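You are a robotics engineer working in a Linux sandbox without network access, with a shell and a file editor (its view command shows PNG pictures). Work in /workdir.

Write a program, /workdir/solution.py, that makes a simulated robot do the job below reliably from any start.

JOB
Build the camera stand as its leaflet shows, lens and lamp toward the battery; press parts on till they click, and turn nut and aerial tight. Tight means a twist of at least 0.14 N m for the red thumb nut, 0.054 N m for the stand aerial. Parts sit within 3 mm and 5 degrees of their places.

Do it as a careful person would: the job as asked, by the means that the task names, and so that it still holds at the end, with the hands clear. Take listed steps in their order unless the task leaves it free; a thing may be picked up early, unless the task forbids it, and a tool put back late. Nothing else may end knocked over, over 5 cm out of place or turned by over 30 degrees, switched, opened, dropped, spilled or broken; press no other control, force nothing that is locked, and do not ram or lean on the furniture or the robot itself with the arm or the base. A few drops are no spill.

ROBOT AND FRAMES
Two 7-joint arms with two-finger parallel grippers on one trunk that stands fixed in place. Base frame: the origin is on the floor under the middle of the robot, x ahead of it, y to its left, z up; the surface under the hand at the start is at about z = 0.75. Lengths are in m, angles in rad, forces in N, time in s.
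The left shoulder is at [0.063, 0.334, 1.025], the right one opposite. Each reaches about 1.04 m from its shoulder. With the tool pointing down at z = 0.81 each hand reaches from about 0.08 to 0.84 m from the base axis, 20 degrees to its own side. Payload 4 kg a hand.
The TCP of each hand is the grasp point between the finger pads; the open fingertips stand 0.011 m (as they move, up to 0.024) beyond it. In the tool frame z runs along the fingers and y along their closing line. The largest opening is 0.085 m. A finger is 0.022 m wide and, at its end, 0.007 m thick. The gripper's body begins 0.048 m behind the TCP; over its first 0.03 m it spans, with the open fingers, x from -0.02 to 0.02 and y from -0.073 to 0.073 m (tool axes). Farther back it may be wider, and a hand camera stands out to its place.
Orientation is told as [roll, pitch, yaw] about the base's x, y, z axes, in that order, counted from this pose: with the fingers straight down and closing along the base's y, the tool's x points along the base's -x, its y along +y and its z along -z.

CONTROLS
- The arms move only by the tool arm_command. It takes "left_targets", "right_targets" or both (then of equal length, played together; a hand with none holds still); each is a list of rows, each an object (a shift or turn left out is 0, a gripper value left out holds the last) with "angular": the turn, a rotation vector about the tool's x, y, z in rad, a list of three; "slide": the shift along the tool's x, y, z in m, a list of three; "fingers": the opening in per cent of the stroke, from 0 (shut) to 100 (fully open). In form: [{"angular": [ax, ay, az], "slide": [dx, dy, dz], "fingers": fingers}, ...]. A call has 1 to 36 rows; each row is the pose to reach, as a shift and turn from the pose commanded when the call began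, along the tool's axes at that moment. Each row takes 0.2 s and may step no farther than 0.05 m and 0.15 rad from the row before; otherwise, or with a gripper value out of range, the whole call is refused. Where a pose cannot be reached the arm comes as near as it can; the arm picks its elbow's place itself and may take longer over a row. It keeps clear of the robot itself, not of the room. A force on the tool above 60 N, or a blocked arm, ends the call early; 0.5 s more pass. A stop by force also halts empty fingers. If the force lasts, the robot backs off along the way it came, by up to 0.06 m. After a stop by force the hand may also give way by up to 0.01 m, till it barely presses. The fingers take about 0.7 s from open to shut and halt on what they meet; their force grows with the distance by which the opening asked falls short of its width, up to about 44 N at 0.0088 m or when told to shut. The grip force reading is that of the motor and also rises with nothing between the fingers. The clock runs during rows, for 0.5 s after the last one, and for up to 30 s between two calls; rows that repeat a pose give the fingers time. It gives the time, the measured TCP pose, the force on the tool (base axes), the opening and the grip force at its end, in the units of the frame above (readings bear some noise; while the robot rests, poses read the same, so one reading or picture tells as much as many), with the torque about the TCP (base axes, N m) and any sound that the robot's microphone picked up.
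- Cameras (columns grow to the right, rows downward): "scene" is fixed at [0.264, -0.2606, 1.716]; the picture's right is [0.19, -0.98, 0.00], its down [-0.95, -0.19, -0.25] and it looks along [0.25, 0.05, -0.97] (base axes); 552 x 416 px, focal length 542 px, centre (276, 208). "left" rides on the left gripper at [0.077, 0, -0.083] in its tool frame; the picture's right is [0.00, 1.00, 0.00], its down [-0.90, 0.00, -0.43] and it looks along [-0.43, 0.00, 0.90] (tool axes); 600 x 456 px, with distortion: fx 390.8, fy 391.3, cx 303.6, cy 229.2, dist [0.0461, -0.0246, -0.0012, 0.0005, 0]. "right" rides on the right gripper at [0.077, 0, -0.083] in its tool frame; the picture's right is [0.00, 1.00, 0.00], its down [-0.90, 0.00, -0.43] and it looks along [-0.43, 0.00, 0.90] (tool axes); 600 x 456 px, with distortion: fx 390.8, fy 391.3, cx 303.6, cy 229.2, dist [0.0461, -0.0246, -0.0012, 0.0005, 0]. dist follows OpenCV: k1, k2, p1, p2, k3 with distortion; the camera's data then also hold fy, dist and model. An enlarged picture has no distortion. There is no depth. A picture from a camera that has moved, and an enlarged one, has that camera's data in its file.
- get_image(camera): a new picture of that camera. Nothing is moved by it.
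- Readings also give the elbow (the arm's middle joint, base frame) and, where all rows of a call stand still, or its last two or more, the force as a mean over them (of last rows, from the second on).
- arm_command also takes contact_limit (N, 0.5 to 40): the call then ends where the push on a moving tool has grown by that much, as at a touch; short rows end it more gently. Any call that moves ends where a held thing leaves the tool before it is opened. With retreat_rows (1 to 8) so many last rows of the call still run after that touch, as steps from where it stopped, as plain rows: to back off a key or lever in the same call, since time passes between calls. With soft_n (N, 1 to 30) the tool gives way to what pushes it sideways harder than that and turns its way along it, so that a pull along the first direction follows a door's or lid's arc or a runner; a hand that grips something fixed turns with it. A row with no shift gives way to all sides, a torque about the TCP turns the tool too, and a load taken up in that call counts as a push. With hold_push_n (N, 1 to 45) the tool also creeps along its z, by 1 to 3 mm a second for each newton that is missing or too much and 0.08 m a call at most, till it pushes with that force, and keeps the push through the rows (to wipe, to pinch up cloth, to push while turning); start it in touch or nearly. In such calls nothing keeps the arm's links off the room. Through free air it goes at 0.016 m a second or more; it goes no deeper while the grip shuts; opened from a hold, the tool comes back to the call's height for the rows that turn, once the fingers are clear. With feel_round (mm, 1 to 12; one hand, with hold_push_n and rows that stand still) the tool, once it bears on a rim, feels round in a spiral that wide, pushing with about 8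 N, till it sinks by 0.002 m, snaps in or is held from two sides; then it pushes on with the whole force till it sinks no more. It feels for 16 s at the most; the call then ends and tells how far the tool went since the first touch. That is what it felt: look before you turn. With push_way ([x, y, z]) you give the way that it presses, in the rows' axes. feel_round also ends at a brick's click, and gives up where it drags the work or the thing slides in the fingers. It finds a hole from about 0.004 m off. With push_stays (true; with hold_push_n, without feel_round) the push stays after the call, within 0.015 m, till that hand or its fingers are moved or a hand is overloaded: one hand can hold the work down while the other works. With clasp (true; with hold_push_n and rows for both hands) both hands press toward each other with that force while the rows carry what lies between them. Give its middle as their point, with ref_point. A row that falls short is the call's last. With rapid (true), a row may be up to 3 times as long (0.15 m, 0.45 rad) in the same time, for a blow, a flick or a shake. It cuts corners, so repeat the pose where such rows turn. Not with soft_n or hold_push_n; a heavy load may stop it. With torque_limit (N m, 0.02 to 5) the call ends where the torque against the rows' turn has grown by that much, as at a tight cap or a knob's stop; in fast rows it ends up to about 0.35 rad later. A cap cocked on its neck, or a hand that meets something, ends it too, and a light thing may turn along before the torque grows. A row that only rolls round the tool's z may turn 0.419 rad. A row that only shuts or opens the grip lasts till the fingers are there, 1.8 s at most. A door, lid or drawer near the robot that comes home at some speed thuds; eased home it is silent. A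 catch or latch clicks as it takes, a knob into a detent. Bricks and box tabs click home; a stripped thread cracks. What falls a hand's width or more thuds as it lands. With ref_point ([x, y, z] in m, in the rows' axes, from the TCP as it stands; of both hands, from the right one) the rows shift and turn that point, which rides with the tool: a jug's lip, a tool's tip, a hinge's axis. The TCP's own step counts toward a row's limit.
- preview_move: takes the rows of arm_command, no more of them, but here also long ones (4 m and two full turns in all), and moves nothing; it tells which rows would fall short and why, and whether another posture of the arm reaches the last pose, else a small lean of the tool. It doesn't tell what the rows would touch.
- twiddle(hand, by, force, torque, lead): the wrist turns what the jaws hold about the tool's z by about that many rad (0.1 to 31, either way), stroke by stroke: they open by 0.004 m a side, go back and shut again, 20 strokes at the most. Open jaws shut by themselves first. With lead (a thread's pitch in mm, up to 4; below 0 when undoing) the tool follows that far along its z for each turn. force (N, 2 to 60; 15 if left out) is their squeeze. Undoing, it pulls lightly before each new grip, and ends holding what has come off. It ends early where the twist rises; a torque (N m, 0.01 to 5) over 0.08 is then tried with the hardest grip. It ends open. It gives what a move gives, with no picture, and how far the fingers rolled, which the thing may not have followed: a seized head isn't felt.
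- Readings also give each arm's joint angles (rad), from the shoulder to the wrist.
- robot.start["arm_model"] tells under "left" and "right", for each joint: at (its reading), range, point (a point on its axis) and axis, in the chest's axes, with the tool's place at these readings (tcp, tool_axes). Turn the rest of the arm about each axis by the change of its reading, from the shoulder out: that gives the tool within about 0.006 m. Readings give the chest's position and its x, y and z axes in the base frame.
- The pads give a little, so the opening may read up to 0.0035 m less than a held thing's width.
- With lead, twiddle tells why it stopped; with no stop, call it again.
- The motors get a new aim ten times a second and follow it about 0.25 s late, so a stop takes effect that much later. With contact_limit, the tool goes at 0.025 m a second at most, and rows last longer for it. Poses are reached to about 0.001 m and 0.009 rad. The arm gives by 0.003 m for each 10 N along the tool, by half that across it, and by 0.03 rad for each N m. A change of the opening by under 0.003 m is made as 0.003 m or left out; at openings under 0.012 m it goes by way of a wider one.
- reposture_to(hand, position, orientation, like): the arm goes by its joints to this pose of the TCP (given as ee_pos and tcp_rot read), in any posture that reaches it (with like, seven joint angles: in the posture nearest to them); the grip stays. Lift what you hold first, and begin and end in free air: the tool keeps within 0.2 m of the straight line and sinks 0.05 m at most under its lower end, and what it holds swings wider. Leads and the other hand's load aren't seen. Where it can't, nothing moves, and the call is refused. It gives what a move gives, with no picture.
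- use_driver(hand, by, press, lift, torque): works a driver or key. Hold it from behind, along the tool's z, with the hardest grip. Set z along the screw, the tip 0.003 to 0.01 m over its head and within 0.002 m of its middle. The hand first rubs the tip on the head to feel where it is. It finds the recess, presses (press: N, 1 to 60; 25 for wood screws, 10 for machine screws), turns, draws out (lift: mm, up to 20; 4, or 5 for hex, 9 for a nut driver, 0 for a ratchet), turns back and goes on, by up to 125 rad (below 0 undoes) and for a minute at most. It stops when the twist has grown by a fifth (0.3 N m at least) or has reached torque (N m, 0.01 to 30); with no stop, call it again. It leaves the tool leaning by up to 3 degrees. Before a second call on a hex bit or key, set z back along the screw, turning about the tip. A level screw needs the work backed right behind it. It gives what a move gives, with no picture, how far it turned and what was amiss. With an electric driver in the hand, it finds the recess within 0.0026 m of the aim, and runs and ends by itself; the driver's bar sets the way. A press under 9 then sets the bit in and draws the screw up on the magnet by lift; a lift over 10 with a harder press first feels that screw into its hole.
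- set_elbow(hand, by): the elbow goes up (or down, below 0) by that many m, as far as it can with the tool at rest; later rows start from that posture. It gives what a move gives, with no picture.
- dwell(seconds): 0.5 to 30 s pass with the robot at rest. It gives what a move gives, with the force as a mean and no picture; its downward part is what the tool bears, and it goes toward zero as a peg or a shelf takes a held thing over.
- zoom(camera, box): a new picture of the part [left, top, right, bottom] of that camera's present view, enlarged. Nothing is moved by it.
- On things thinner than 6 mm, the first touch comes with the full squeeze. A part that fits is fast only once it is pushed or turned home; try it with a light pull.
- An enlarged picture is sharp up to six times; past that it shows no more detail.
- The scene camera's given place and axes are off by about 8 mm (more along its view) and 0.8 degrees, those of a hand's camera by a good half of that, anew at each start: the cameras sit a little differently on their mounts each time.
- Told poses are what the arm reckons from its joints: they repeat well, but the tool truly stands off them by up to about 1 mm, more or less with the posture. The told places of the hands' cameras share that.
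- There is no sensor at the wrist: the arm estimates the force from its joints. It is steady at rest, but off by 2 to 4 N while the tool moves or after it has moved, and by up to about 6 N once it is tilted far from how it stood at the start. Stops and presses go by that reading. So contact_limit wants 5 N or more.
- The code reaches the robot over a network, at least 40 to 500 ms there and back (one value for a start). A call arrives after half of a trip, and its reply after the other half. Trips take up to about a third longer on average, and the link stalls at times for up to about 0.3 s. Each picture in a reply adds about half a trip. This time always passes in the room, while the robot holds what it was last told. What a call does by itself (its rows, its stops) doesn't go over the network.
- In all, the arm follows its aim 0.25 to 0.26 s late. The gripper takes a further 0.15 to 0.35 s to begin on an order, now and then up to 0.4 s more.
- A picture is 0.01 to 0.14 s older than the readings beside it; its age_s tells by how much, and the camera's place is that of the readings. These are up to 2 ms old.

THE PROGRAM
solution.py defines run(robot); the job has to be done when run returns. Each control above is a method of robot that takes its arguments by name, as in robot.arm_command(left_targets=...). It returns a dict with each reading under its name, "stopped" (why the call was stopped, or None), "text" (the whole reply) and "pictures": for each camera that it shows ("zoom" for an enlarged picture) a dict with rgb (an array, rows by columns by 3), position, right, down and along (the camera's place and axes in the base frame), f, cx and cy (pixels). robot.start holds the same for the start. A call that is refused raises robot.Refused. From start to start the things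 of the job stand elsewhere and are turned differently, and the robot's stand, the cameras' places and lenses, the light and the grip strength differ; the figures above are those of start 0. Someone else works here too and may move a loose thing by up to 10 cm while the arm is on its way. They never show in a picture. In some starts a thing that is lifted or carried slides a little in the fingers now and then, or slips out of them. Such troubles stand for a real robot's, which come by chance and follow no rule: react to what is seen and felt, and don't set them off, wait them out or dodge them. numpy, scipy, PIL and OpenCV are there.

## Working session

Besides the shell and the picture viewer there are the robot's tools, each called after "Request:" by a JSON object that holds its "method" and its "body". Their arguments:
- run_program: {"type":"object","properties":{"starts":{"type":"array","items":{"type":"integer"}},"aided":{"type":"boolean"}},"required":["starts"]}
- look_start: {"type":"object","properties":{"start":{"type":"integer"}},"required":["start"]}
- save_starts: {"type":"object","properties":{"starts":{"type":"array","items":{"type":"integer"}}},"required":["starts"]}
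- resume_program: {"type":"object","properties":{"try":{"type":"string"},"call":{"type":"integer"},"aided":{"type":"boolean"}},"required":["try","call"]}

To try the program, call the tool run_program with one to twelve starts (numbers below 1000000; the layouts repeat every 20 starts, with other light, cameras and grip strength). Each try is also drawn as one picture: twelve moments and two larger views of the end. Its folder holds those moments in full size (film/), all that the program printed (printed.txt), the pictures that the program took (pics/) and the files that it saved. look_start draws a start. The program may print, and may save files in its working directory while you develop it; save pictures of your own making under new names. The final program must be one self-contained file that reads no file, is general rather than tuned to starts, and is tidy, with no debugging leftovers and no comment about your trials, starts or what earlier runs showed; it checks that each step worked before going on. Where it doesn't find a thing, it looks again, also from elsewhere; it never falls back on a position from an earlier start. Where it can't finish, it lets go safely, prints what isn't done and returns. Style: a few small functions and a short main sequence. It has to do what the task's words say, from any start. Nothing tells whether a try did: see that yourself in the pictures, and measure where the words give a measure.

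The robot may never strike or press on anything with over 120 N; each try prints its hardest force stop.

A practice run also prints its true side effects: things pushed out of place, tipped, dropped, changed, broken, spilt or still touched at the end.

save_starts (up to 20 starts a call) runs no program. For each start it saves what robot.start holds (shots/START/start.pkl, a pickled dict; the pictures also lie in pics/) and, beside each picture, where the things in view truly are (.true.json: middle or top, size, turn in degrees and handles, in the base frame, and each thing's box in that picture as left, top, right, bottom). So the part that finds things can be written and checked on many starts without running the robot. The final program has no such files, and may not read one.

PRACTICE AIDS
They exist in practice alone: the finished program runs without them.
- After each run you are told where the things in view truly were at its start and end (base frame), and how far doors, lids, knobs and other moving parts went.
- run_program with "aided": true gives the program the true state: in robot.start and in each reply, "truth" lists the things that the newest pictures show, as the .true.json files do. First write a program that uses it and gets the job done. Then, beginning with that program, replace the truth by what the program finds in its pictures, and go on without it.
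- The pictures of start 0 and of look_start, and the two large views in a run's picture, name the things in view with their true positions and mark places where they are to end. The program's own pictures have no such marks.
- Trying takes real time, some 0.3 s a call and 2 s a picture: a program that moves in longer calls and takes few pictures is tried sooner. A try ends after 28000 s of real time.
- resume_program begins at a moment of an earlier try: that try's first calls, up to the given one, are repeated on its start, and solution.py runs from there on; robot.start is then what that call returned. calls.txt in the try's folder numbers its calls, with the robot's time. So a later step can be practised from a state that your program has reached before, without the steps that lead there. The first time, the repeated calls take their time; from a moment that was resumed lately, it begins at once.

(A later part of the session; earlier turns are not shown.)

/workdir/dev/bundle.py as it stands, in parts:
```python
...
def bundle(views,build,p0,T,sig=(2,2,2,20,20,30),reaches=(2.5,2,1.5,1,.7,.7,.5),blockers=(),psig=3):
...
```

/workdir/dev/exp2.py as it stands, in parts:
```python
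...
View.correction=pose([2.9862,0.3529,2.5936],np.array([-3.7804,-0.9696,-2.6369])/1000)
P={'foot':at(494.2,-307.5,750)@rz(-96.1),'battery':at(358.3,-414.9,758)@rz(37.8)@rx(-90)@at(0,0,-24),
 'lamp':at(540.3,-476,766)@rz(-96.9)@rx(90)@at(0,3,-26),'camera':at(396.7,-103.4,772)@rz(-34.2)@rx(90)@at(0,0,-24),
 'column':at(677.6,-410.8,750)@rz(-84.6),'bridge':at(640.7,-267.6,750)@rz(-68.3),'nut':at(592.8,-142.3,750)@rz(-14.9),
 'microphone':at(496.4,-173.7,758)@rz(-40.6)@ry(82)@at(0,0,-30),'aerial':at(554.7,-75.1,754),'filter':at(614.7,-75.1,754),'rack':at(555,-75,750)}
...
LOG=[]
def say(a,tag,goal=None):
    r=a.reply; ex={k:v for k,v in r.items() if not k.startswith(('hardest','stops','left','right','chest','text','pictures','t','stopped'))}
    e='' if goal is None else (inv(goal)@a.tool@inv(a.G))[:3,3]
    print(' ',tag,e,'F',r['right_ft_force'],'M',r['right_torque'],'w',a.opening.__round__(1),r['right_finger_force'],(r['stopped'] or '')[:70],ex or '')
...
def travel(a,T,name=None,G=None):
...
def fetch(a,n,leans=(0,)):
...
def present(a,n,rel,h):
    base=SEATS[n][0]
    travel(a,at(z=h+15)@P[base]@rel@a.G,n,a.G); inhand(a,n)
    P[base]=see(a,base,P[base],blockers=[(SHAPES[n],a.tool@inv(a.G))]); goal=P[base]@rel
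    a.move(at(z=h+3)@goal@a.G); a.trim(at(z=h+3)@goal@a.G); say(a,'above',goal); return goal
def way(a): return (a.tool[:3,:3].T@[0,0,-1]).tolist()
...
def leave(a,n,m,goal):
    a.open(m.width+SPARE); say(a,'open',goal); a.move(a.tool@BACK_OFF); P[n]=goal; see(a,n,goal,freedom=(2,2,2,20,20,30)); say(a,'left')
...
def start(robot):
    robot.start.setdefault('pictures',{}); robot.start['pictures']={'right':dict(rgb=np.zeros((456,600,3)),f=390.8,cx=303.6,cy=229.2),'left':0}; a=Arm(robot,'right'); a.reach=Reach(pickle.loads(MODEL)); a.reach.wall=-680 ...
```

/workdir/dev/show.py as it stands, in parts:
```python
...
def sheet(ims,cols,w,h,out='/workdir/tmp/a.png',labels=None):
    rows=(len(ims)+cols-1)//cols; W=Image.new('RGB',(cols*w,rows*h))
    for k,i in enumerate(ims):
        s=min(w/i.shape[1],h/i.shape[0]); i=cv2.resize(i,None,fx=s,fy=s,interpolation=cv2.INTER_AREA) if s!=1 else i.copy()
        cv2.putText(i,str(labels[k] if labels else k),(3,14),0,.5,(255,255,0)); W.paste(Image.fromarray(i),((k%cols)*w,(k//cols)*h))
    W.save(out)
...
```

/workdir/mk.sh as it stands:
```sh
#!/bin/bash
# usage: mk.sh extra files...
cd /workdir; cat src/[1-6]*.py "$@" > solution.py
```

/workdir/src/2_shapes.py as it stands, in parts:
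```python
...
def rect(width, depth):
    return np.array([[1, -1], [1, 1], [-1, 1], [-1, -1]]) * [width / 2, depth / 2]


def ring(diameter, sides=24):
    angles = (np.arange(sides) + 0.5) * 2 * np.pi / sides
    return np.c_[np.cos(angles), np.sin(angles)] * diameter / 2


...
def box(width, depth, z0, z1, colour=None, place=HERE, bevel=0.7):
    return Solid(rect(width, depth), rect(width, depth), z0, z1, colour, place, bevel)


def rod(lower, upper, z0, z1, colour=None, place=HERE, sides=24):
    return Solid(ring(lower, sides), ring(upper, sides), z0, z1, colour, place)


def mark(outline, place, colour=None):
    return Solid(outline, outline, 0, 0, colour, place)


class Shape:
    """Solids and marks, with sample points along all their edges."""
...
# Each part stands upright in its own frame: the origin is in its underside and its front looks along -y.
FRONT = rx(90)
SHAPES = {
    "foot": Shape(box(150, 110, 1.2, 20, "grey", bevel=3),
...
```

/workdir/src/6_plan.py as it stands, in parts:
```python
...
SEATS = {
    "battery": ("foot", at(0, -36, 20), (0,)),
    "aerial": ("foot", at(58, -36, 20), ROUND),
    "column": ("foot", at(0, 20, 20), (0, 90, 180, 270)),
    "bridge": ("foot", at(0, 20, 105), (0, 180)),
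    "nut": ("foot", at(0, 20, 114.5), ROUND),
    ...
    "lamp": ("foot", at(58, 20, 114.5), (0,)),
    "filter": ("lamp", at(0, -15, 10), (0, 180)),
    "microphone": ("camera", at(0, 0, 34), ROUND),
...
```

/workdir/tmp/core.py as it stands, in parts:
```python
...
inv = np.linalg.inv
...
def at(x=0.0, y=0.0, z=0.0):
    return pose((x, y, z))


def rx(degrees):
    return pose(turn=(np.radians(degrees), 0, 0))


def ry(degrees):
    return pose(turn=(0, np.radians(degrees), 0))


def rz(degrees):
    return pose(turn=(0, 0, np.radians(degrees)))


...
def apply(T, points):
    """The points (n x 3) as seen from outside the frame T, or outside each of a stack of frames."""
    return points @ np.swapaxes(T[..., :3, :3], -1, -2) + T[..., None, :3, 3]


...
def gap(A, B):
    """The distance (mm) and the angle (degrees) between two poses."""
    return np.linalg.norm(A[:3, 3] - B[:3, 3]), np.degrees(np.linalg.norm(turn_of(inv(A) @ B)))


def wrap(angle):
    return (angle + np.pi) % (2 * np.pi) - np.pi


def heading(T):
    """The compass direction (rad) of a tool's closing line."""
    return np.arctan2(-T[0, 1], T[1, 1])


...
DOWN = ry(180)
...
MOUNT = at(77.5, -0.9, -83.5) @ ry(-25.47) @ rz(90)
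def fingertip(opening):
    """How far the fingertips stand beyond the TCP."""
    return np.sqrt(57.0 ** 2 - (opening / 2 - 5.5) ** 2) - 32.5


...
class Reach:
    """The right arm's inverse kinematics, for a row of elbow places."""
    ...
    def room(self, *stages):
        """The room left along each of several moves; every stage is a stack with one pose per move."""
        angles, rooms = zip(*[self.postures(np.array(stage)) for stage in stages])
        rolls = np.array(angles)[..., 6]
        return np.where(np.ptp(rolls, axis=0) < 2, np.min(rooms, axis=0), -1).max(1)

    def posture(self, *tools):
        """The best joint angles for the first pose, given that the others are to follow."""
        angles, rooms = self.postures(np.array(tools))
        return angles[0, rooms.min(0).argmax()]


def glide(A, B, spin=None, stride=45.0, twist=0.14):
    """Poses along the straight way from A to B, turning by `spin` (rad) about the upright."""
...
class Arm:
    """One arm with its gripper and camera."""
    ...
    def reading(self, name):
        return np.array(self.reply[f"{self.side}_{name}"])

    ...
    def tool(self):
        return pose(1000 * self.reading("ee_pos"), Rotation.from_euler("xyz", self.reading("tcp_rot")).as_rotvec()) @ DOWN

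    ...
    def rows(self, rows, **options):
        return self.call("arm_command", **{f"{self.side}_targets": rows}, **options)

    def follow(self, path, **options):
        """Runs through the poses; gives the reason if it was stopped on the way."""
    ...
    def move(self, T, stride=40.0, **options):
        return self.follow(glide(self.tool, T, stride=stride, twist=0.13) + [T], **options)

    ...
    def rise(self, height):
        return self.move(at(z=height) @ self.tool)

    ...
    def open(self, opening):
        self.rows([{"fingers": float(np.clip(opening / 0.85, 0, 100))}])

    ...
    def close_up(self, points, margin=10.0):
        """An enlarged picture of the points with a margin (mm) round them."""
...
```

View /workdir/tmp/a.png

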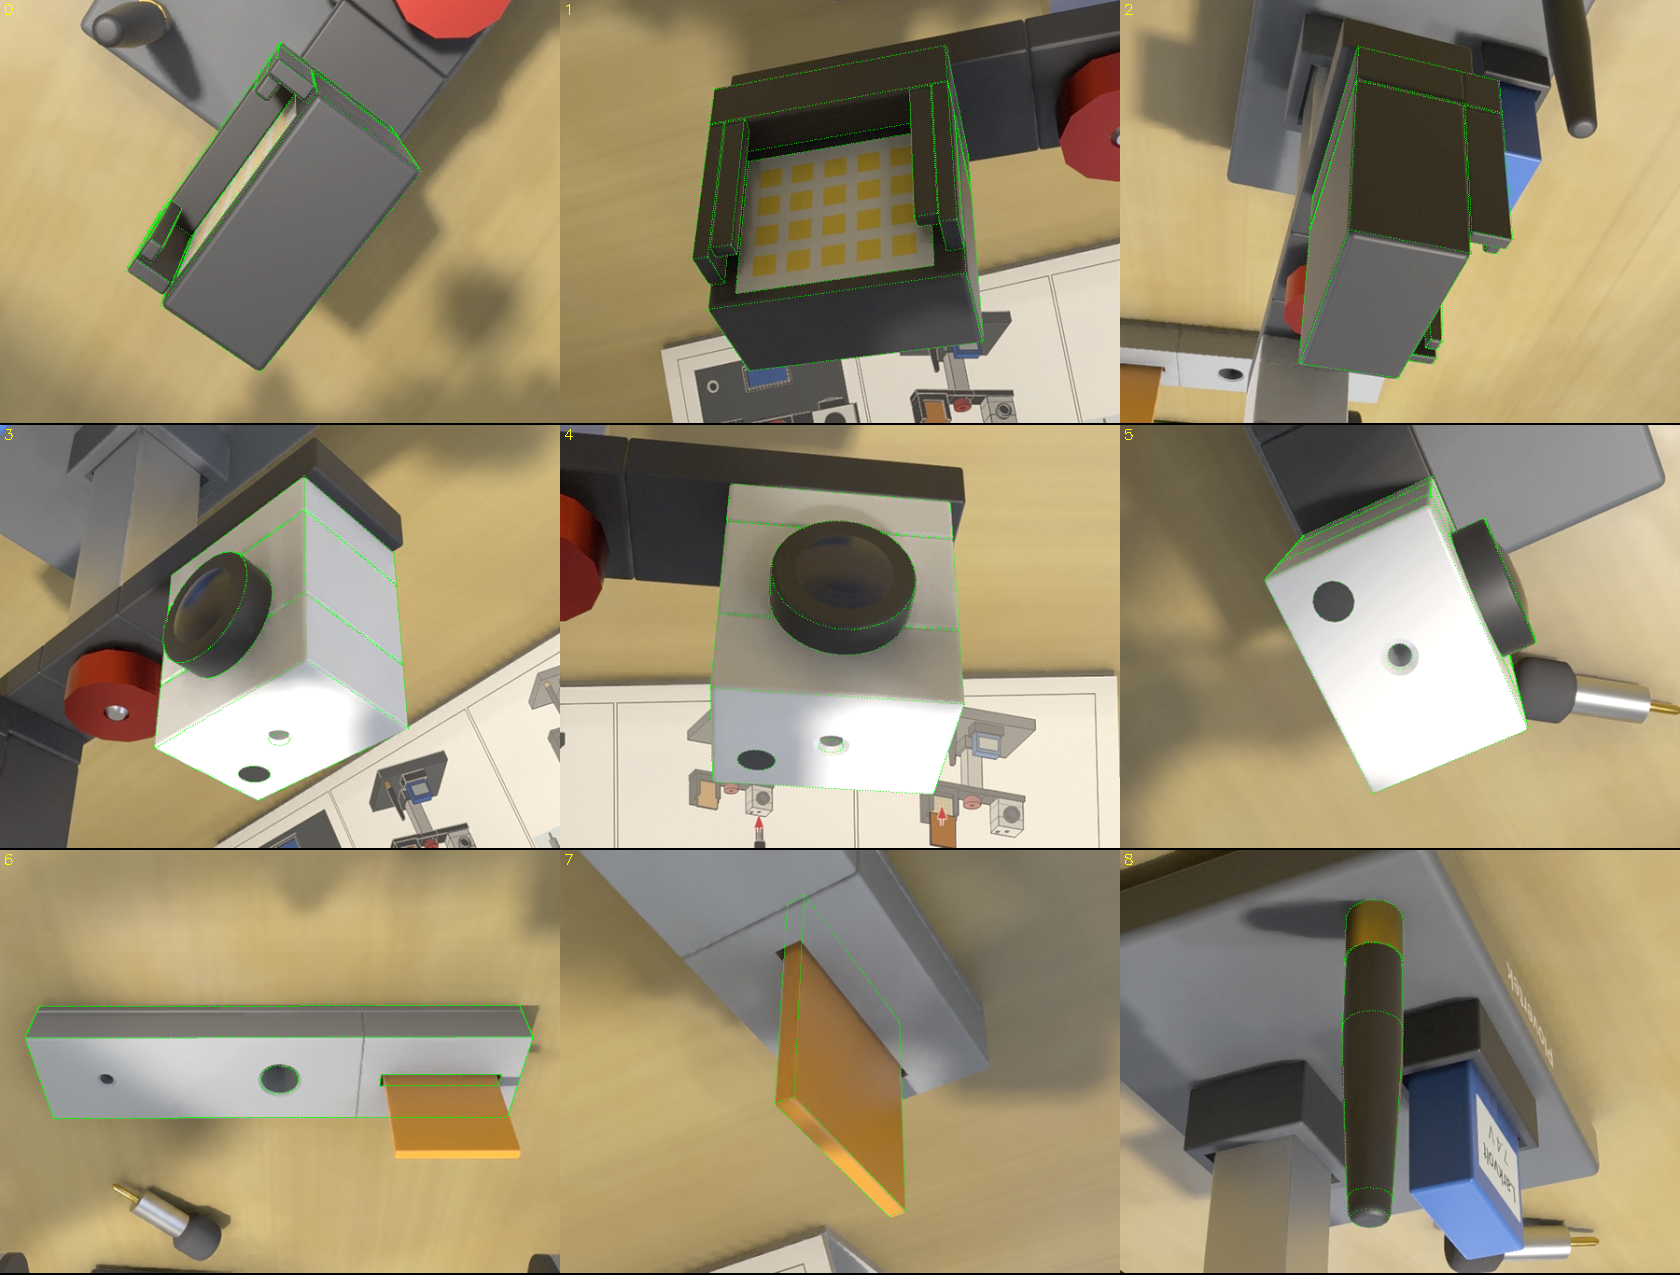

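```bash
cd /workdir && python3 - <<'E'
s=open('src/2_shapes.py').read()
a=s.index('SHAPES = {')
s=s[:a]+'''BACK = rx(-90)
SHAPES = {
    "foot": Shape(box(150, 110, 1.2, 20, "grey", bevel=3),
                  box(36, 36, 20, 40, "grey", at(0, 20)), mark(rect(27.5, 27.5), at(0, 20, 40), "black"),
                  box(48.8, 24.8, 20, 36, "black", at(0, -36)), mark(rect(43.5, 19.6), at(0, -36, 36), "black"),
                  rod(5.6, 5.6, 20, 27.6, "brass", at(58, -36)), spacing=2.5),
    "battery": Shape(box(40, 16, 0, 48, "blue", bevel=1), mark(rect(32, 20.4), at(0, -8, 31.8) @ FRONT, "white"),
                     mark(rect(32, 20.4), at(0, 8, 31.8) @ BACK, "white")),
    "aerial": Shape(rod(12.6, 12.6, 0, 12, "brass"), rod(12.3, 12.7, 12, 31, "black"), rod(12.7, 8.7, 31, 71, "black"),
                    rod(8.7, 7, 71, 74.7, "black")),
    "column": Shape(box(24, 24, 0, 85, "steel"), box(14, 14, 85, 94, "steel"), rod(6, 6, 94, 109, "steel")),
    "bridge": Shape(box(164, 30, 0, 10, "black"), mark(rect(14.7, 14.7), at(0, 0, 10)),
                    box(17.6, 10.4, 10, 18.7, "white", at(-58)), box(17.6, 10.4, 10, 18.7, "white", at(58))),
    "nut": Shape(rod(17.5, 17.5, 0, 3.4, "red"), rod(26.6, 26.6, 3.4, 14, "red", sides=12),
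                 mark(ring(6.6), at(0, 0, 14)), spacing=1),
    "camera": Shape(box(42, 30, 0, 10, "white"), box(42, 30, 10, 32, "white"), box(42, 30, 32, 48, "white"),
                    rod(24.7, 24.7, 0, 7, "black", at(0, -15, 27) @ FRONT),
                    mark(ring(4.3), at(0, 0, 47.9)), mark(ring(6.7), at(13, 6, 48), "black"),
                    mark(rect(19.5, 12), rx(180))),
    "lamp": Shape(box(50, 32.8, 0, 11, "black", at(0, -4.4), bevel=1), box(50, 24, 11, 51.7, "black", bevel=1),
                  *[box(3.4, 8.8, 11, 46, "black", at(x, -16.4), bevel=0.5) for x in (-23.2, 23.2)],
                  *[box(4.4, 3.3, 11, 44, "black", at(x, -19), bevel=0.5) for x in (-19.3, 19.3)],
                  mark(rect(38, 34), at(0, -12.2, 31.7) @ FRONT, "white"), mark(rect(19.5, 12), rx(180))),
    "filter": Shape(box(41.9, 4.2, 0, 53.7, "orange", bevel=0.5)),
    "microphone": Shape(rod(3.4, 3.4, 1, 14, "brass"), rod(13, 13, 14, 40, "steel"), rod(13, 20.7, 40, 43.1, "black"),
                        rod(20.7, 20.7, 43.1, 56.7, "black"), rod(20.7, 15, 56.7, 60, "black"), spacing=1),
    "rack": Shape(box(180, 40, 0, 20, "grey"), spacing=3),
}


'''
s=s.replace('FRONT = rx(90)\nBACK = rx(-90)','FRONT, BACK = rx(90), rx(-90)')
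open('src/2_shapes.py','w').write(s)
s=open('src/6_plan.py').read()
s=s.replace('114.5','115').replace('at(0, -15, 10)','at(0, -14.6, 11)')
open('src/6_plan.py','w').write(s)
s=open('dev/exp2.py').read()
s=s.replace("rz(37.8)@rx(-90)@at(0,0,-24)","rz(-142.2)@rx(90)@at(0,0,-24)").replace("at(540.3,-476,766)@rz(-96.9)@rx(90)@at(0,3,-26)","at(540.3,-476,766.4)@rz(-96.9)@rx(90)@at(0,4.4,-26)")
open('dev/exp2.py','w').write(s)
E
tail -1 runs/020_start0/calls.txt
cat > tmp/t.py <<'E'
def done(*names):
    for n in names: P[n]=P[SEATS[n][0]]@SEATS[n][1]
def toppress(a,n,h,forces,turn=90):
    a.open(0); G=at(z=h)@rz(turn)@DOWN@at(z=-fingertip(0)); a.G=G
    travel(a,at(z=15)@P[n]@G); a.move(at(z=-3)@P[n]@G,stride=2,contact_limit=6); say(a,'touch',P[n])
    for f in forces:
        a.rows([{}]*8,hold_push_n=f); say(a,'push%d'%f,P[n])
        if a.reply.get('heard'): break
    a.rise(40); say(a,'up',P[n])
def run(robot):
    a=start(robot); done('battery','aerial','column','bridge','nut','camera','lamp')
    try:
        n='filter'; rel,m=fetch(a,n); goal=present(a,n,rel,43)
        a.move(at(z=-1)@goal@a.G,stride=3,contact_limit=6); say(a,'touch',goal)
        for f in (6,10):
            a.rows([{}]*8,hold_push_n=f); say(a,'push%d'%f,goal)
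            if a.reply.get('heard'): break
        leave(a,n,m,goal)
        n='microphone'; rel,m=fetch(a,n,(-32,)); goal=present(a,n,rel,15)
        a.move(at(z=-1)@goal@a.G,stride=1.5,contact_limit=6); say(a,'touch',goal)
        for f in (6,10):
            a.rows([{}]*8,hold_push_n=f,push_way=way(a)); say(a,'push%d'%f,goal)
            if a.reply.get('heard'): break
        leave(a,n,m,goal)
    except Stop as e: print('STOP',e)
E
./mk.sh dev/exp2.py dev/model.py tmp/t.py; python3 -c "import solution"
```

```text
361 939.6 s zoom
```

Request:
{"method": "resume_program", "body": {"try": "020_start0", "call": 360}}

```text
start 0: the program ran to its end; ended at 1043 s after 59 calls; force stops 0; side effects: none; picture: runs/021_start0/film.png
truly, at the start (base frame, m): stand foot middle [0.495, -0.308, 0.77], turned -96.0 degrees; stand bridge middle [0.641, -0.268, 0.759], turned -68.0 degrees; lamp filter middle [0.615, -0.075, 0.781], turned 0.0 degrees; stand battery middle [0.359, -0.415, 0.758], turned -142.0 degrees; stand aerial middle [0.555, -0.075, 0.791], turned -90.0 degrees; stand column middle [0.678, -0.412, 0.805], turned -85.0 degrees; red thumb nut middle [0.593, -0.142, 0.757], turned -15.0 degrees; stand camera middle [0.397, -0.103, 0.768], turned -34.0 degrees; stand lamp middle [0.541, -0.476, 0.766], turned -97.0 degrees; plug-in microphone middle [0.497, -0.174, 0.758], turned -171.0 degrees; thumb nut middle [0.46, 0.05, 0.757], turned -90.0 degrees; pack cover middle [0.48, 0.2, 0.754], turned -90.0 degrees; contact board middle [0.605, 0.05, 0.754], turned 0.0 degrees; pack base middle [0.565, 0.2, 0.8], turned -90.0 degrees; battery cell middle [0.69, 0.119, 0.786], turned -90.0 degrees; battery cell middle [0.69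, 0.152, 0.786], turned -90.0 degrees
truly, at the end (base frame, m): stand foot middle [0.495, -0.308, 0.77], turned -96.0 degrees; stand bridge middle [0.515, -0.31, 0.865], turned -97.0 degrees; lamp filter middle [0.494, -0.366, 0.904], turned -97.0 degrees; stand battery middle [0.459, -0.304, 0.794], turned 84.0 degrees; stand aerial middle [0.452, -0.361, 0.808], turned -166.0 degrees; stand column middle [0.514, -0.31, 0.825], turned 174.0 degrees; red thumb nut middle [0.514, -0.31, 0.872], turned -74.0 degrees; stand camera middle [0.518, -0.252, 0.889], turned -96.0 degrees; stand lamp middle [0.504, -0.367, 0.891], turned -97.0 degrees; plug-in microphone middle [0.521, -0.253, 0.93], turned 120.0 degrees; camera stand leaflet middle [0.811, -0.345, 0.883], turned -88.0 degrees; contact board middle [0.605, 0.05, 0.754], turned 0.0 degrees; cell spacer middle [0.605, 0.35, 0.755], turned 0.0 degrees; pack cover middle [0.48, 0.2, 0.754], turned -90.0 degrees; pack base middle [0.565, 0.2, 0.8], turned -90.0 degrees
== filter 939.5
 mount 1.5 4
  travel top 919.0 [0.3 0.1] dq 0.2 elbow [ 360.7 -229.2 1301.1] 
  see filter [ 5.3 -0.4  0. ] [-0.   0.  -1.2] 0.92
  gripped [ 0. -0. -0.] F [0.1, 1.6, -0.6] M [-0.23, 0.01, 0.09] w 4.0 40.3  
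  travel top 1021.0 [0.7 0.3] dq 0.19 elbow [ 202.  -328.9 1420.9] 
  see filter [-5.8  0.5  0.2] [0.1 3.  0. ] 0.94
  see lamp [ 0.4  0.5 -0. ] [ 0.   0.  -0.5] 0.83
  above [-0.3  0.5 46.2] F [-0.3, 0.9, -1.4] M [-0.24, -0.13, 0.06] w 4.0 40.2  
  touch [ 0.2  0.6 15.1] F [0.7, 1.9, -0.1] M [-0.22, 0.1, 0.08] w 4.0 40.0 stopped in row 13 (right hand): the force on the tool changed by as mu 
  push6 [ 0.4  0.6 14.5] F [-0.4, 0.3, 5.6] M [0.06, 0.21, 0.1] w 4.0 39.7  
  push10 [ 0.4  0.8 13.6] F [-1.4, 0.1, 9.4] M [0.27, 0.11, 0.16] w 4.0 39.9  
  open [ 0.1  0.8 13.2] F [0.9, 0.9, -1.4] M [-0.1, 0.1, 0.09] w 22.0 0.1  
  see filter [-0.3  0.6 -0.4] [ 0.9 -0.1  0.5] 0.81
  left  F [0.3, 0.8, -1.3] M [-0.21, -0.1, -0.06] w 22.0 0.0  
== microphone 971.1
 move 3.3 -8 -8 [ 407.7 -143.8  754.4]
  travel top 1018.0 [0.2 0.4] dq 0.55 elbow [ 311.9 -319.9 1362. ] 
  see microphone [-0.   0.1 -0.2] [ 0.1  0.  -0. ] 0.76
  gripped [ 0. -0.  0.] F [0.9, 1.4, 0.3] M [-0.16, 0.11, 0.11] w 20.5 43.6  
  travel top 933.0 [0.5 0.3] dq 0.05 elbow [ 270.  -234.  1376.9] 
  see microphone [-0.   0.1  0.3] [0.1 0.3 0. ] 0.91
  down [ 0.8 -0.8 -0.4] F [1.1, 1.4, -0.2] M [-0.33, 0.07, 0.31] w 20.5 43.3 stopped in row 7 (right hand): the force on the tool changed by as muc 
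 mount 0.1 20.7
  travel top 843.0 [0.2 0.1] dq 0.03 elbow [  46.9  -12.  1299.9] 
  see microphone [-0.1 -0.6 -0.6] [-0. -0.  0.] 0.81
  gripped [-0. -0.  0.] F [0.2, 3.2, -0.1] M [-0.3, 0.14, -0.14] w 20.5 43.8  
  travel top 1014.0 [0.4 0.3] dq 0.23 elbow [ 200.1 -217.9 1405. ] 
  see microphone [0.3 0.3 0.1] [ 0.1 -0.1  0. ] 0.82
  see camera [ 0.2 -0.  -0. ] [0.  0.  0.4] 0.87
  above [ 0.   0.3 17.6] F [0.6, 2.3, -0.2] M [-0.23, 0.24, 0.09] w 20.5 43.9  
  touch [0.  0.8 0.2] F [0.9, 3.9, 0.6] M [-0.42, 0.18, 0.06] w 20.5 43.7  
  push6 [-1.8  1.5 -1.8] F [2.2, 5.2, 5.4] M [-0.27, 0.24, -0.08] w 20.5 43.8  
  push10 [-2.4  2.6 -3. ] F [1.6, 6.3, 10.2] M [-0.38, 0.36, -0.14] w 20.5 43.7  
  open [-2.1  2.  -1.9] F [1.2, 1.4, -0.6] M [-0.26, 0.17, -0.02] w 38.9 0.0  
  see microphone [1.  0.6 0.6] [-0.  -0.4 -0.1] 0.78
  left  F [0.0, 3.4, -0.6] M [-0.39, -0.03, -0.16] w 38.9 0.0
```

```bash
cd /workdir && python3 dev/show.py runs/021_start0 "range(0,10)" 4 420; tail -1 runs/021_start0/calls.txt; python3 - <<'E'
s=open('/workdir/tmp/t.py').read()
s=s[:s.index('def run')]+'''def run(robot):
    a=start(robot); done('battery','aerial','column','bridge','nut','camera','lamp','filter','microphone')
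    try:
        toppress(a,'filter',54,(5,8,11,14,18,22,26))
        toppress(a,'microphone',60,(5,8,11,14,18,22,26))
    except Stop as e: print('STOP',e)
'''
open('/workdir/tmp/t.py','w').write(s)
E
./mk.sh dev/exp2.py dev/model.py tmp/t.py; python3 -c "import solution"
```

```text
419 1043.0 s zoom
```

View /workdir/tmp/a.png

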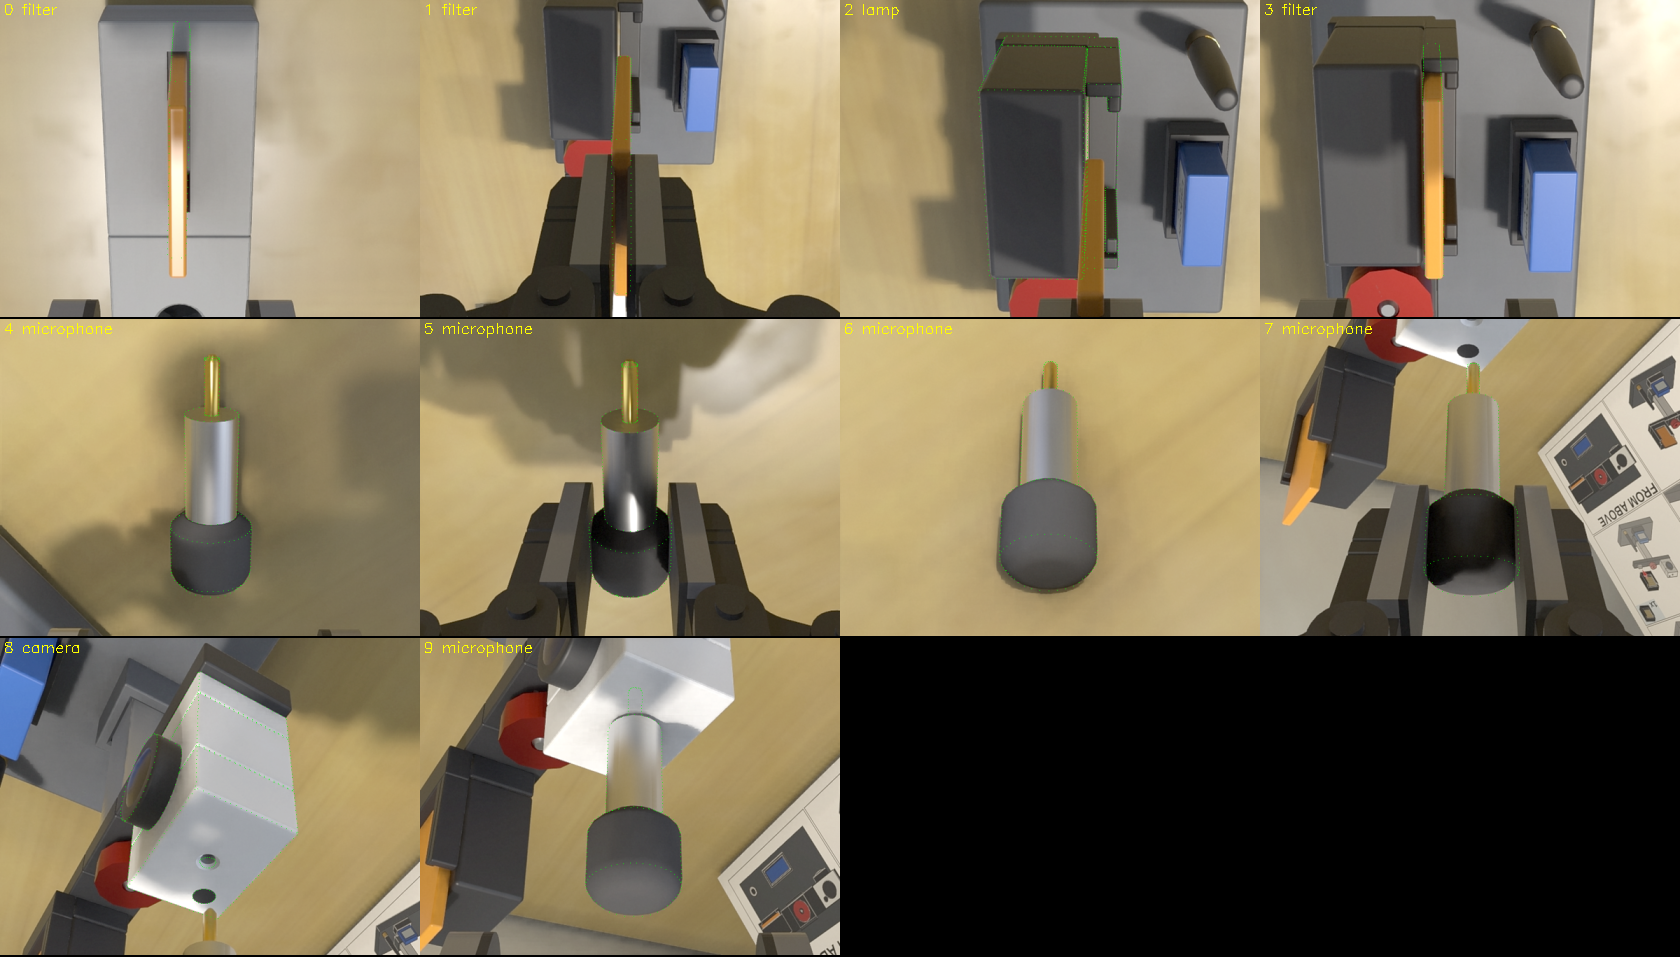

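Request:
{"method": "resume_program", "body": {"try": "021_start0", "call": 419}}

```text
start 0: the program ran to its end; ended at 1106 s after 26 calls; force stops 0; side effects: none; picture: runs/022_start0/film.png
truly, at the start (base frame, m): stand foot middle [0.495, -0.308, 0.77], turned -96.0 degrees; stand bridge middle [0.641, -0.268, 0.759], turned -68.0 degrees; lamp filter middle [0.615, -0.075, 0.781], turned 0.0 degrees; stand battery middle [0.359, -0.415, 0.758], turned -142.0 degrees; stand aerial middle [0.555, -0.075, 0.791], turned -90.0 degrees; stand column middle [0.678, -0.412, 0.805], turned -85.0 degrees; red thumb nut middle [0.593, -0.142, 0.757], turned -15.0 degrees; stand camera middle [0.397, -0.103, 0.768], turned -34.0 degrees; stand lamp middle [0.541, -0.476, 0.766], turned -97.0 degrees; plug-in microphone middle [0.497, -0.174, 0.758], turned -171.0 degrees; thumb nut middle [0.46, 0.05, 0.757], turned -90.0 degrees; pack cover middle [0.48, 0.2, 0.754], turned -90.0 degrees; contact board middle [0.605, 0.05, 0.754], turned 0.0 degrees; pack base middle [0.565, 0.2, 0.8], turned -90.0 degrees; battery cell middle [0.69, 0.119, 0.786], turned -90.0 degrees; battery cell middle [0.69, 0.152, 0.786], turned -90.0 degrees
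truly, at the end (base frame, m): stand foot middle [0.495, -0.308, 0.77], turned -96.0 degrees; stand bridge middle [0.515, -0.31, 0.865], turned -96.0 degrees; lamp filter middle [0.494, -0.366, 0.904], turned -97.0 degrees; stand battery middle [0.459, -0.304, 0.794], turned 84.0 degrees; stand aerial middle [0.452, -0.361, 0.808], turned -166.0 degrees; stand column middle [0.514, -0.31, 0.825], turned 174.0 degrees; red thumb nut middle [0.514, -0.31, 0.872], turned -74.0 degrees; stand camera middle [0.518, -0.252, 0.889], turned -96.0 degrees; stand lamp middle [0.504, -0.367, 0.891], turned -97.0 degrees; plug-in microphone middle [0.521, -0.253, 0.929], turned 127.0 degrees; camera stand leaflet middle [0.811, -0.345, 0.883], turned -88.0 degrees; thumb nut middle [0.46, 0.05, 0.757], turned -90.0 degrees; contact board middle [0.605, 0.05, 0.754], turned 0.0 degrees; cell spacer middle [0.605, 0.35, 0.755], turned 0.0 degrees; pack cover middle [0.48, 0.2, 0.754], turned -90.0 degrees; pack base middle [0.565, 0.2, 0.8], turned -90.0 degrees
  travel top 1018.0 [0.3 0.3] dq 0.04 elbow [ 261.1 -168.9 1358. ] 
  touch [ 1.5  0.9 -1.3] F [-0.8, -0.5, 3.9] M [-0.25, 0.18, 0.2] w 0.0 35.2  
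  push5 [ 1.7  0.8 -1.7] F [0.8, -2.0, 4.8] M [-0.14, 0.33, 0.1] w 0.0 34.9  
  push8 [ 4.1  1.  -3.5] F [-1.0, -3.9, 8.3] M [-0.3, 0.22, 0.12] w 0.0 36.0  
  push11 [ 5.3  1.3 -4.2] F [-2.2, -5.6, 11.5] M [-0.33, 0.1, 0.12] w 0.0 35.2  
  push14 [ 6.5  1.1 -5.1] F [-2.2, -6.0, 14.3] M [-0.4, 0.2, 0.12] w 0.0 35.5  
  push18 [ 7.   1.3 -5.7] F [-3.6, -7.8, 17.7] M [-0.33, 0.34, 0.08] w 0.0 35.6  
  push22 [ 8.   1.5 -6.5] F [-4.9, -7.7, 21.6] M [-0.32, 0.36, 0.06] w 0.0 35.1  
  push26 [ 8.6  1.5 -6.9] F [-5.9, -8.1, 25.9] M [-0.34, 0.32, -0.01] w 0.0 35.6  
  up [ 0.2  0.6 20.1] F [1.3, 1.5, -1.3] M [-0.19, 0.26, -0.07] w 0.0 35.2  
  travel top 1018.0 [0.6 0.2] dq 0.8 elbow [ 231.1 -323.  1409.1] 
  touch [-1.1  0.3 -1.2] F [-0.1, 3.2, 4.2] M [-0.13, 0.01, 0.22] w 0.0 34.2  
  push5 [-1.3  0.1 -1.5] F [0.3, 3.6, 4.4] M [-0.15, 0.0, 0.22] w 0.0 35.0  
  push8 [-3.2  1.  -3.1] F [1.1, 6.1, 7.1] M [-0.3, 0.15, 0.12] w 0.0 34.0  
  push11 [-4.2  1.1 -4.1] F [0.8, 6.5, 10.7] M [-0.06, 0.09, 0.11] w 0.0 33.9  
  push14 [-5.5  1.4 -5.2] F [1.1, 8.8, 14.5] M [-0.22, 0.22, 0.16] w 0.0 33.6  
  push18 [-7.3  2.  -6.1] F [-0.1, 11.2, 18.9] M [-0.38, 0.11, 0.13] w 0.0 33.7  {'heard': 'snap'}
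  up [-0.2  0.7 22.7] F [0.7, 1.2, -1.4] M [-0.13, 0.14, 0.23] w 0.0 35.7
```

```bash
cd /workdir && tail -1 runs/022_start0/calls.txt; python3 - <<'E'
s=open('/workdir/tmp/t.py').read()
s=s[:s.index('def run')]+'''def front(a):
    c=apply(P['lamp'],np.array([[0,-17,12.]]))[0]; R=rz(-6)@ry(-45)@DOWN; T=at(*c)@R@MOUNT; T[:3,3]=c; T=T@at(0,25,-170)@inv(MOUNT); print(a.reach.room([T]))
    travel(a,T); v=a.close_up(apply(P['lamp'],np.array([[-25,-17,5.],[25,-17,25]])),3); LOG.append(('filter',v.rgb,v.f,v.centre,v.told,P['filter']))
    v=a.close_up(apply(P['lamp'],SHAPES['lamp'].corners),15); LOG.append(('lamp',v.rgb,v.f,v.centre,v.told,P['lamp'])); pickle.dump(LOG,open('views.pkl','wb'))
def run(robot):
    a=start(robot); done('battery','aerial','column','bridge','nut','camera','lamp','filter','microphone')
    try:
        a.open(85); front(a)
        toppress(a,'filter',54,(20,32,38,45))
        a.open(85); front(a)
    except Stop as e: print('STOP',e)
'''
open('/workdir/tmp/t.py','w').write(s)
E
./mk.sh dev/exp2.py dev/model.py tmp/t.py; python3 -c "import solution"; ls runs; ls runs/00[1-8]*/pics | head -50
```

```text
445 1105.3 s arm_command
002_start1
004_start0
005_start1
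006_start0
008_start0
009_start0
010_start0
011_start0
012_start0
013_start0
014_start0
015_start0
016_start0
017_start0
018_start0
019_start0
020_start0
021_start0
022_start0
runs/002_start1/pics:
000_left.json
000_left.png
000_right.json
000_right.png
000_scene.json
000_scene.png

runs/004_start0/pics:
000_left.json
000_left.png
000_right.json
000_right.png
000_scene.json
000_scene.png
002_right.json
002_right.png
003_zoom.json
003_zoom.png
004_zoom.json
004_zoom.png
005_zoom.json
005_zoom.png
006_zoom.json
006_zoom.png
007_zoom.json
007_zoom.png
008_zoom.json
008_zoom.png
009_zoom.json
009_zoom.png
010_zoom.json
010_zoom.png
011_zoom.json
011_zoom.png

runs/005_start1/pics:
000_left.json
000_left.png
000_right.json
000_right.png
000_scene.json
000_scene.png
002_right.json
002_right.png
003_zoom.json
003_zoom.png
006_right.json
006_right.png
007_zoom.json
```

Request:
{"method": "resume_program", "body": {"try": "022_start0", "call": 445}}

```text
start 0: the program ran to its end; ended at 1172 s after 29 calls; force stops 0; side effects: none; picture: runs/023_start0/film.png
truly, at the start (base frame, m): stand foot middle [0.495, -0.308, 0.77], turned -96.0 degrees; stand bridge middle [0.641, -0.268, 0.759], turned -68.0 degrees; lamp filter middle [0.615, -0.075, 0.781], turned 0.0 degrees; stand battery middle [0.359, -0.415, 0.758], turned -142.0 degrees; stand aerial middle [0.555, -0.075, 0.791], turned -90.0 degrees; stand column middle [0.678, -0.412, 0.805], turned -85.0 degrees; red thumb nut middle [0.593, -0.142, 0.757], turned -15.0 degrees; stand camera middle [0.397, -0.103, 0.768], turned -34.0 degrees; stand lamp middle [0.541, -0.476, 0.766], turned -97.0 degrees; plug-in microphone middle [0.497, -0.174, 0.758], turned -171.0 degrees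; thumb nut middle [0.46, 0.05, 0.757], turned -90.0 degrees; pack cover middle [0.48, 0.2, 0.754], turned -90.0 degrees; contact board middle [0.605, 0.05, 0.754], turned 0.0 degrees; pack base middle [0.565, 0.2, 0.8], turned -90.0 degrees; battery cell middle [0.69, 0.119, 0.786], turned -90.0 degrees; battery cell middle [0.69, 0.152, 0.786], turned -90.0 degrees
truly, at the end (base frame, m): stand foot middle [0.495, -0.308, 0.77], turned -96.0 degrees; stand bridge middle [0.515, -0.31, 0.865], turned -96.0 degrees; lamp filter middle [0.494, -0.365, 0.904], turned -97.0 degrees; stand battery middle [0.459, -0.304, 0.794], turned 84.0 degrees; stand aerial middle [0.452, -0.361, 0.808], turned -166.0 degrees; stand column middle [0.514, -0.31, 0.825], turned 174.0 degrees; red thumb nut middle [0.514, -0.31, 0.872], turned -74.0 degrees; stand camera middle [0.518, -0.252, 0.889], turned -96.0 degrees; stand lamp middle [0.504, -0.367, 0.891], turned -97.0 degrees; plug-in microphone middle [0.521, -0.252, 0.929], turned 127.0 degrees; camera stand leaflet middle [0.811, -0.345, 0.883], turned -88.0 degrees; cell spacer middle [0.605, 0.35, 0.755], turned 0.0 degrees; pack cover middle [0.48, 0.2, 0.754], turned -90.0 degrees; pack base middle [0.565, 0.2, 0.8], turned -90.0 degrees
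[-0.1]
  travel top 1006.0 [2.7 0.4] dq 0.29 elbow [  99.  -488.9 1413. ] 
  travel top 989.0 [0.3 0.4] dq 1.02 elbow [ 213.  -317.2 1416.1] (array([  1.2,   3.7,   2.9,  16.7,  -1.1,  11.2, -30.6]), array([  7. ,   6.8,  13.1,  16.6,  -6.8,  13.4, -25.3]))
  touch [ 1.7  0.6 -1.8] F [-0.4, -0.3, 3.1] M [-0.18, 0.0, 0.05] w 0.0 32.8  
  push20 [ 7.3  2.2 -6. ] F [-2.0, -6.3, 19.0] M [-0.44, 0.32, 0.19] w 0.0 32.9  
  push32 [ 9.8  2.4 -7.7] F [-5.3, -7.8, 31.7] M [-0.47, 0.24, 0.05] w 0.0 32.7  
  push38 [10.3  2.7 -8.2] F [-6.4, -7.0, 38.0] M [-0.44, 0.31, -0.01] w 0.0 33.1  
  push45 [10.3  2.8 -8.5] F [-7.8, -7.7, 44.3] M [-0.41, 0.29, -0.01] w 0.0 32.6  
  up [1.6 0.7 9.3] F [0.4, 2.5, -1.0] M [-0.29, 0.09, 0.17] w 0.0 33.0  
[-0.1]
  travel top 976.0 [2.5 0.5] dq 0.31 elbow [  97.9 -488.  1412.9]
```

```bash
cd /workdir && python3 - <<'E'
import sys; sys.path.insert(0,'/workdir/dev')
from show import *
L=pickle.load(open('runs/023_start0/views.pkl','rb'))
ims=[np.clip((l[1]/255.)**.5*300,0,255).astype('u1') for l in L[:3]]
ims+=[np.array(Image.open(f'runs/004_start0/pics/{k:03d}_zoom.png').convert('RGB')) for k in (3,4,5,6,7,8)]
sheet(ims,3,560,425)
E
```

```text
(no output)
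```

View /workdir/tmp/a.png

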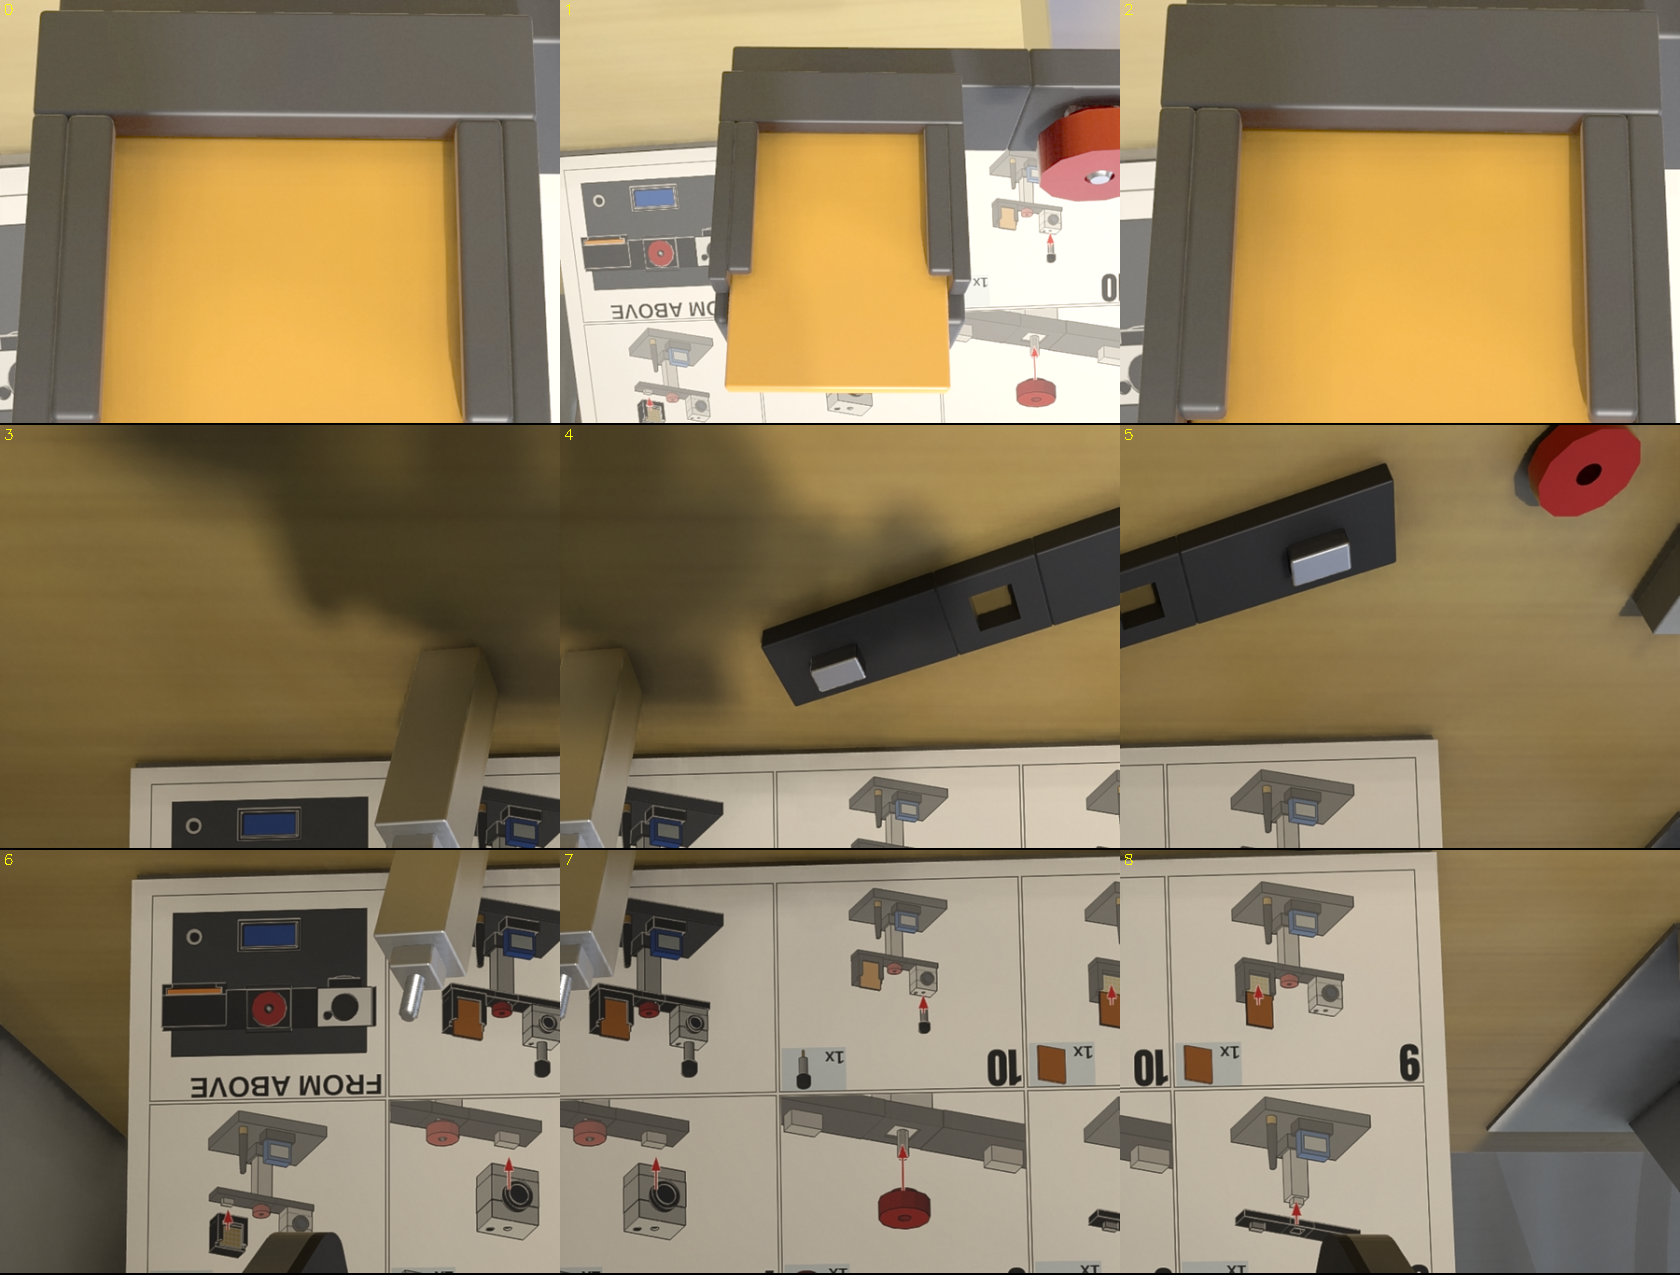

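```bash
cd /workdir
sed -i 's/at(0, -14.6, 11)/at(0, -14.6, 11.6)/' src/6_plan.py
python3 - <<'E'
import pickle,glob,numpy as np
np.set_printoptions(precision=2,suppress=True,linewidth=200)
A=[]
for f in glob.glob('shots/*/start.pkl'):
    s=pickle.load(open(f,'rb')); A.append(np.r_[s['left_ee_pos'],s['left_tcp_rot'],s['right_ee_pos'],s['right_tcp_rot'],s['chest position'],s['right_joint angles'][6],s['left_joint angles'][6],s['pictures']['right']['f']])
A=np.array(A); print(A.min(0)); print(A.max(0))
E
cat > tmp/t.py <<'E'
def run(robot):
    a=Arm(robot,'right'); a.reach=Reach(robot.start); l=Arm(robot,'left'); out=dict(views=[],truth={},calib=[])
    def shot(key,r):
        out[key].append(r['pictures'].get('right') or r['pictures']['zoom'])
        for t in r.get('truth',[]): out['truth'][t['name']]=t
    l.move(at(380,420,1100)@DOWN)
    for x,y in ((330,-480),(560,-480),(560,-260),(560,-40),(330,-40),(330,-260)):
        s=a.move(at(x,y,1080)@DOWN); print(s or '',a.tool[:3,3],a.reading('elbow')*1000); shot('views',robot.get_image(camera='right'))
    f=out['truth']['stand foot']; c=1000*np.array(f['centre'])
    for yaw in (-20,70,160,250):
        T=at(c[0],c[1],925)@rz(yaw)@DOWN@at(-10,0,0); r=a.reach.room([T])[0]; print(yaw,round(r,2))
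        if r>0.05:
            spin=wrap(heading(T)-heading(a.tool)); q=a.reach.posture(T); spin+=2*np.pi*round((q[6]-a.reading('joint angles')[6]-spin)/2/np.pi)
            s=a.follow(glide(a.tool,T,spin)+[T]); print(s or '',gap(a.tool,T)[0].round(),a.reading('elbow')*1000)
            F=at(c[0],c[1],750)@rz(f['yaw']); v=a.close_up(apply(F,SHAPES['foot'].corners)); out['calib'].append(('foot',v.rgb,v.f,v.centre,v.told))
    pickle.dump(out,open('survey.pkl','wb'))
E
cat > tmp/h.py <<'E'
import pickle
np.set_printoptions(precision=1,suppress=True,linewidth=200)
E
./mk.sh tmp/h.py tmp/t.py; python3 -c "import solution"
```

```text
[  0.37  -0.05   0.99  -0.    -0.    -0.     0.33  -0.63   1.    -0.    -0.    -0.    -0.    -0.     1.02  -2.67  -2.67 390.8 ]
[  0.54   0.5    1.1    0.     0.     0.     0.52  -0.32   1.1    0.     0.     0.01   0.     0.     1.03   2.54   2.52 390.8 ]
```

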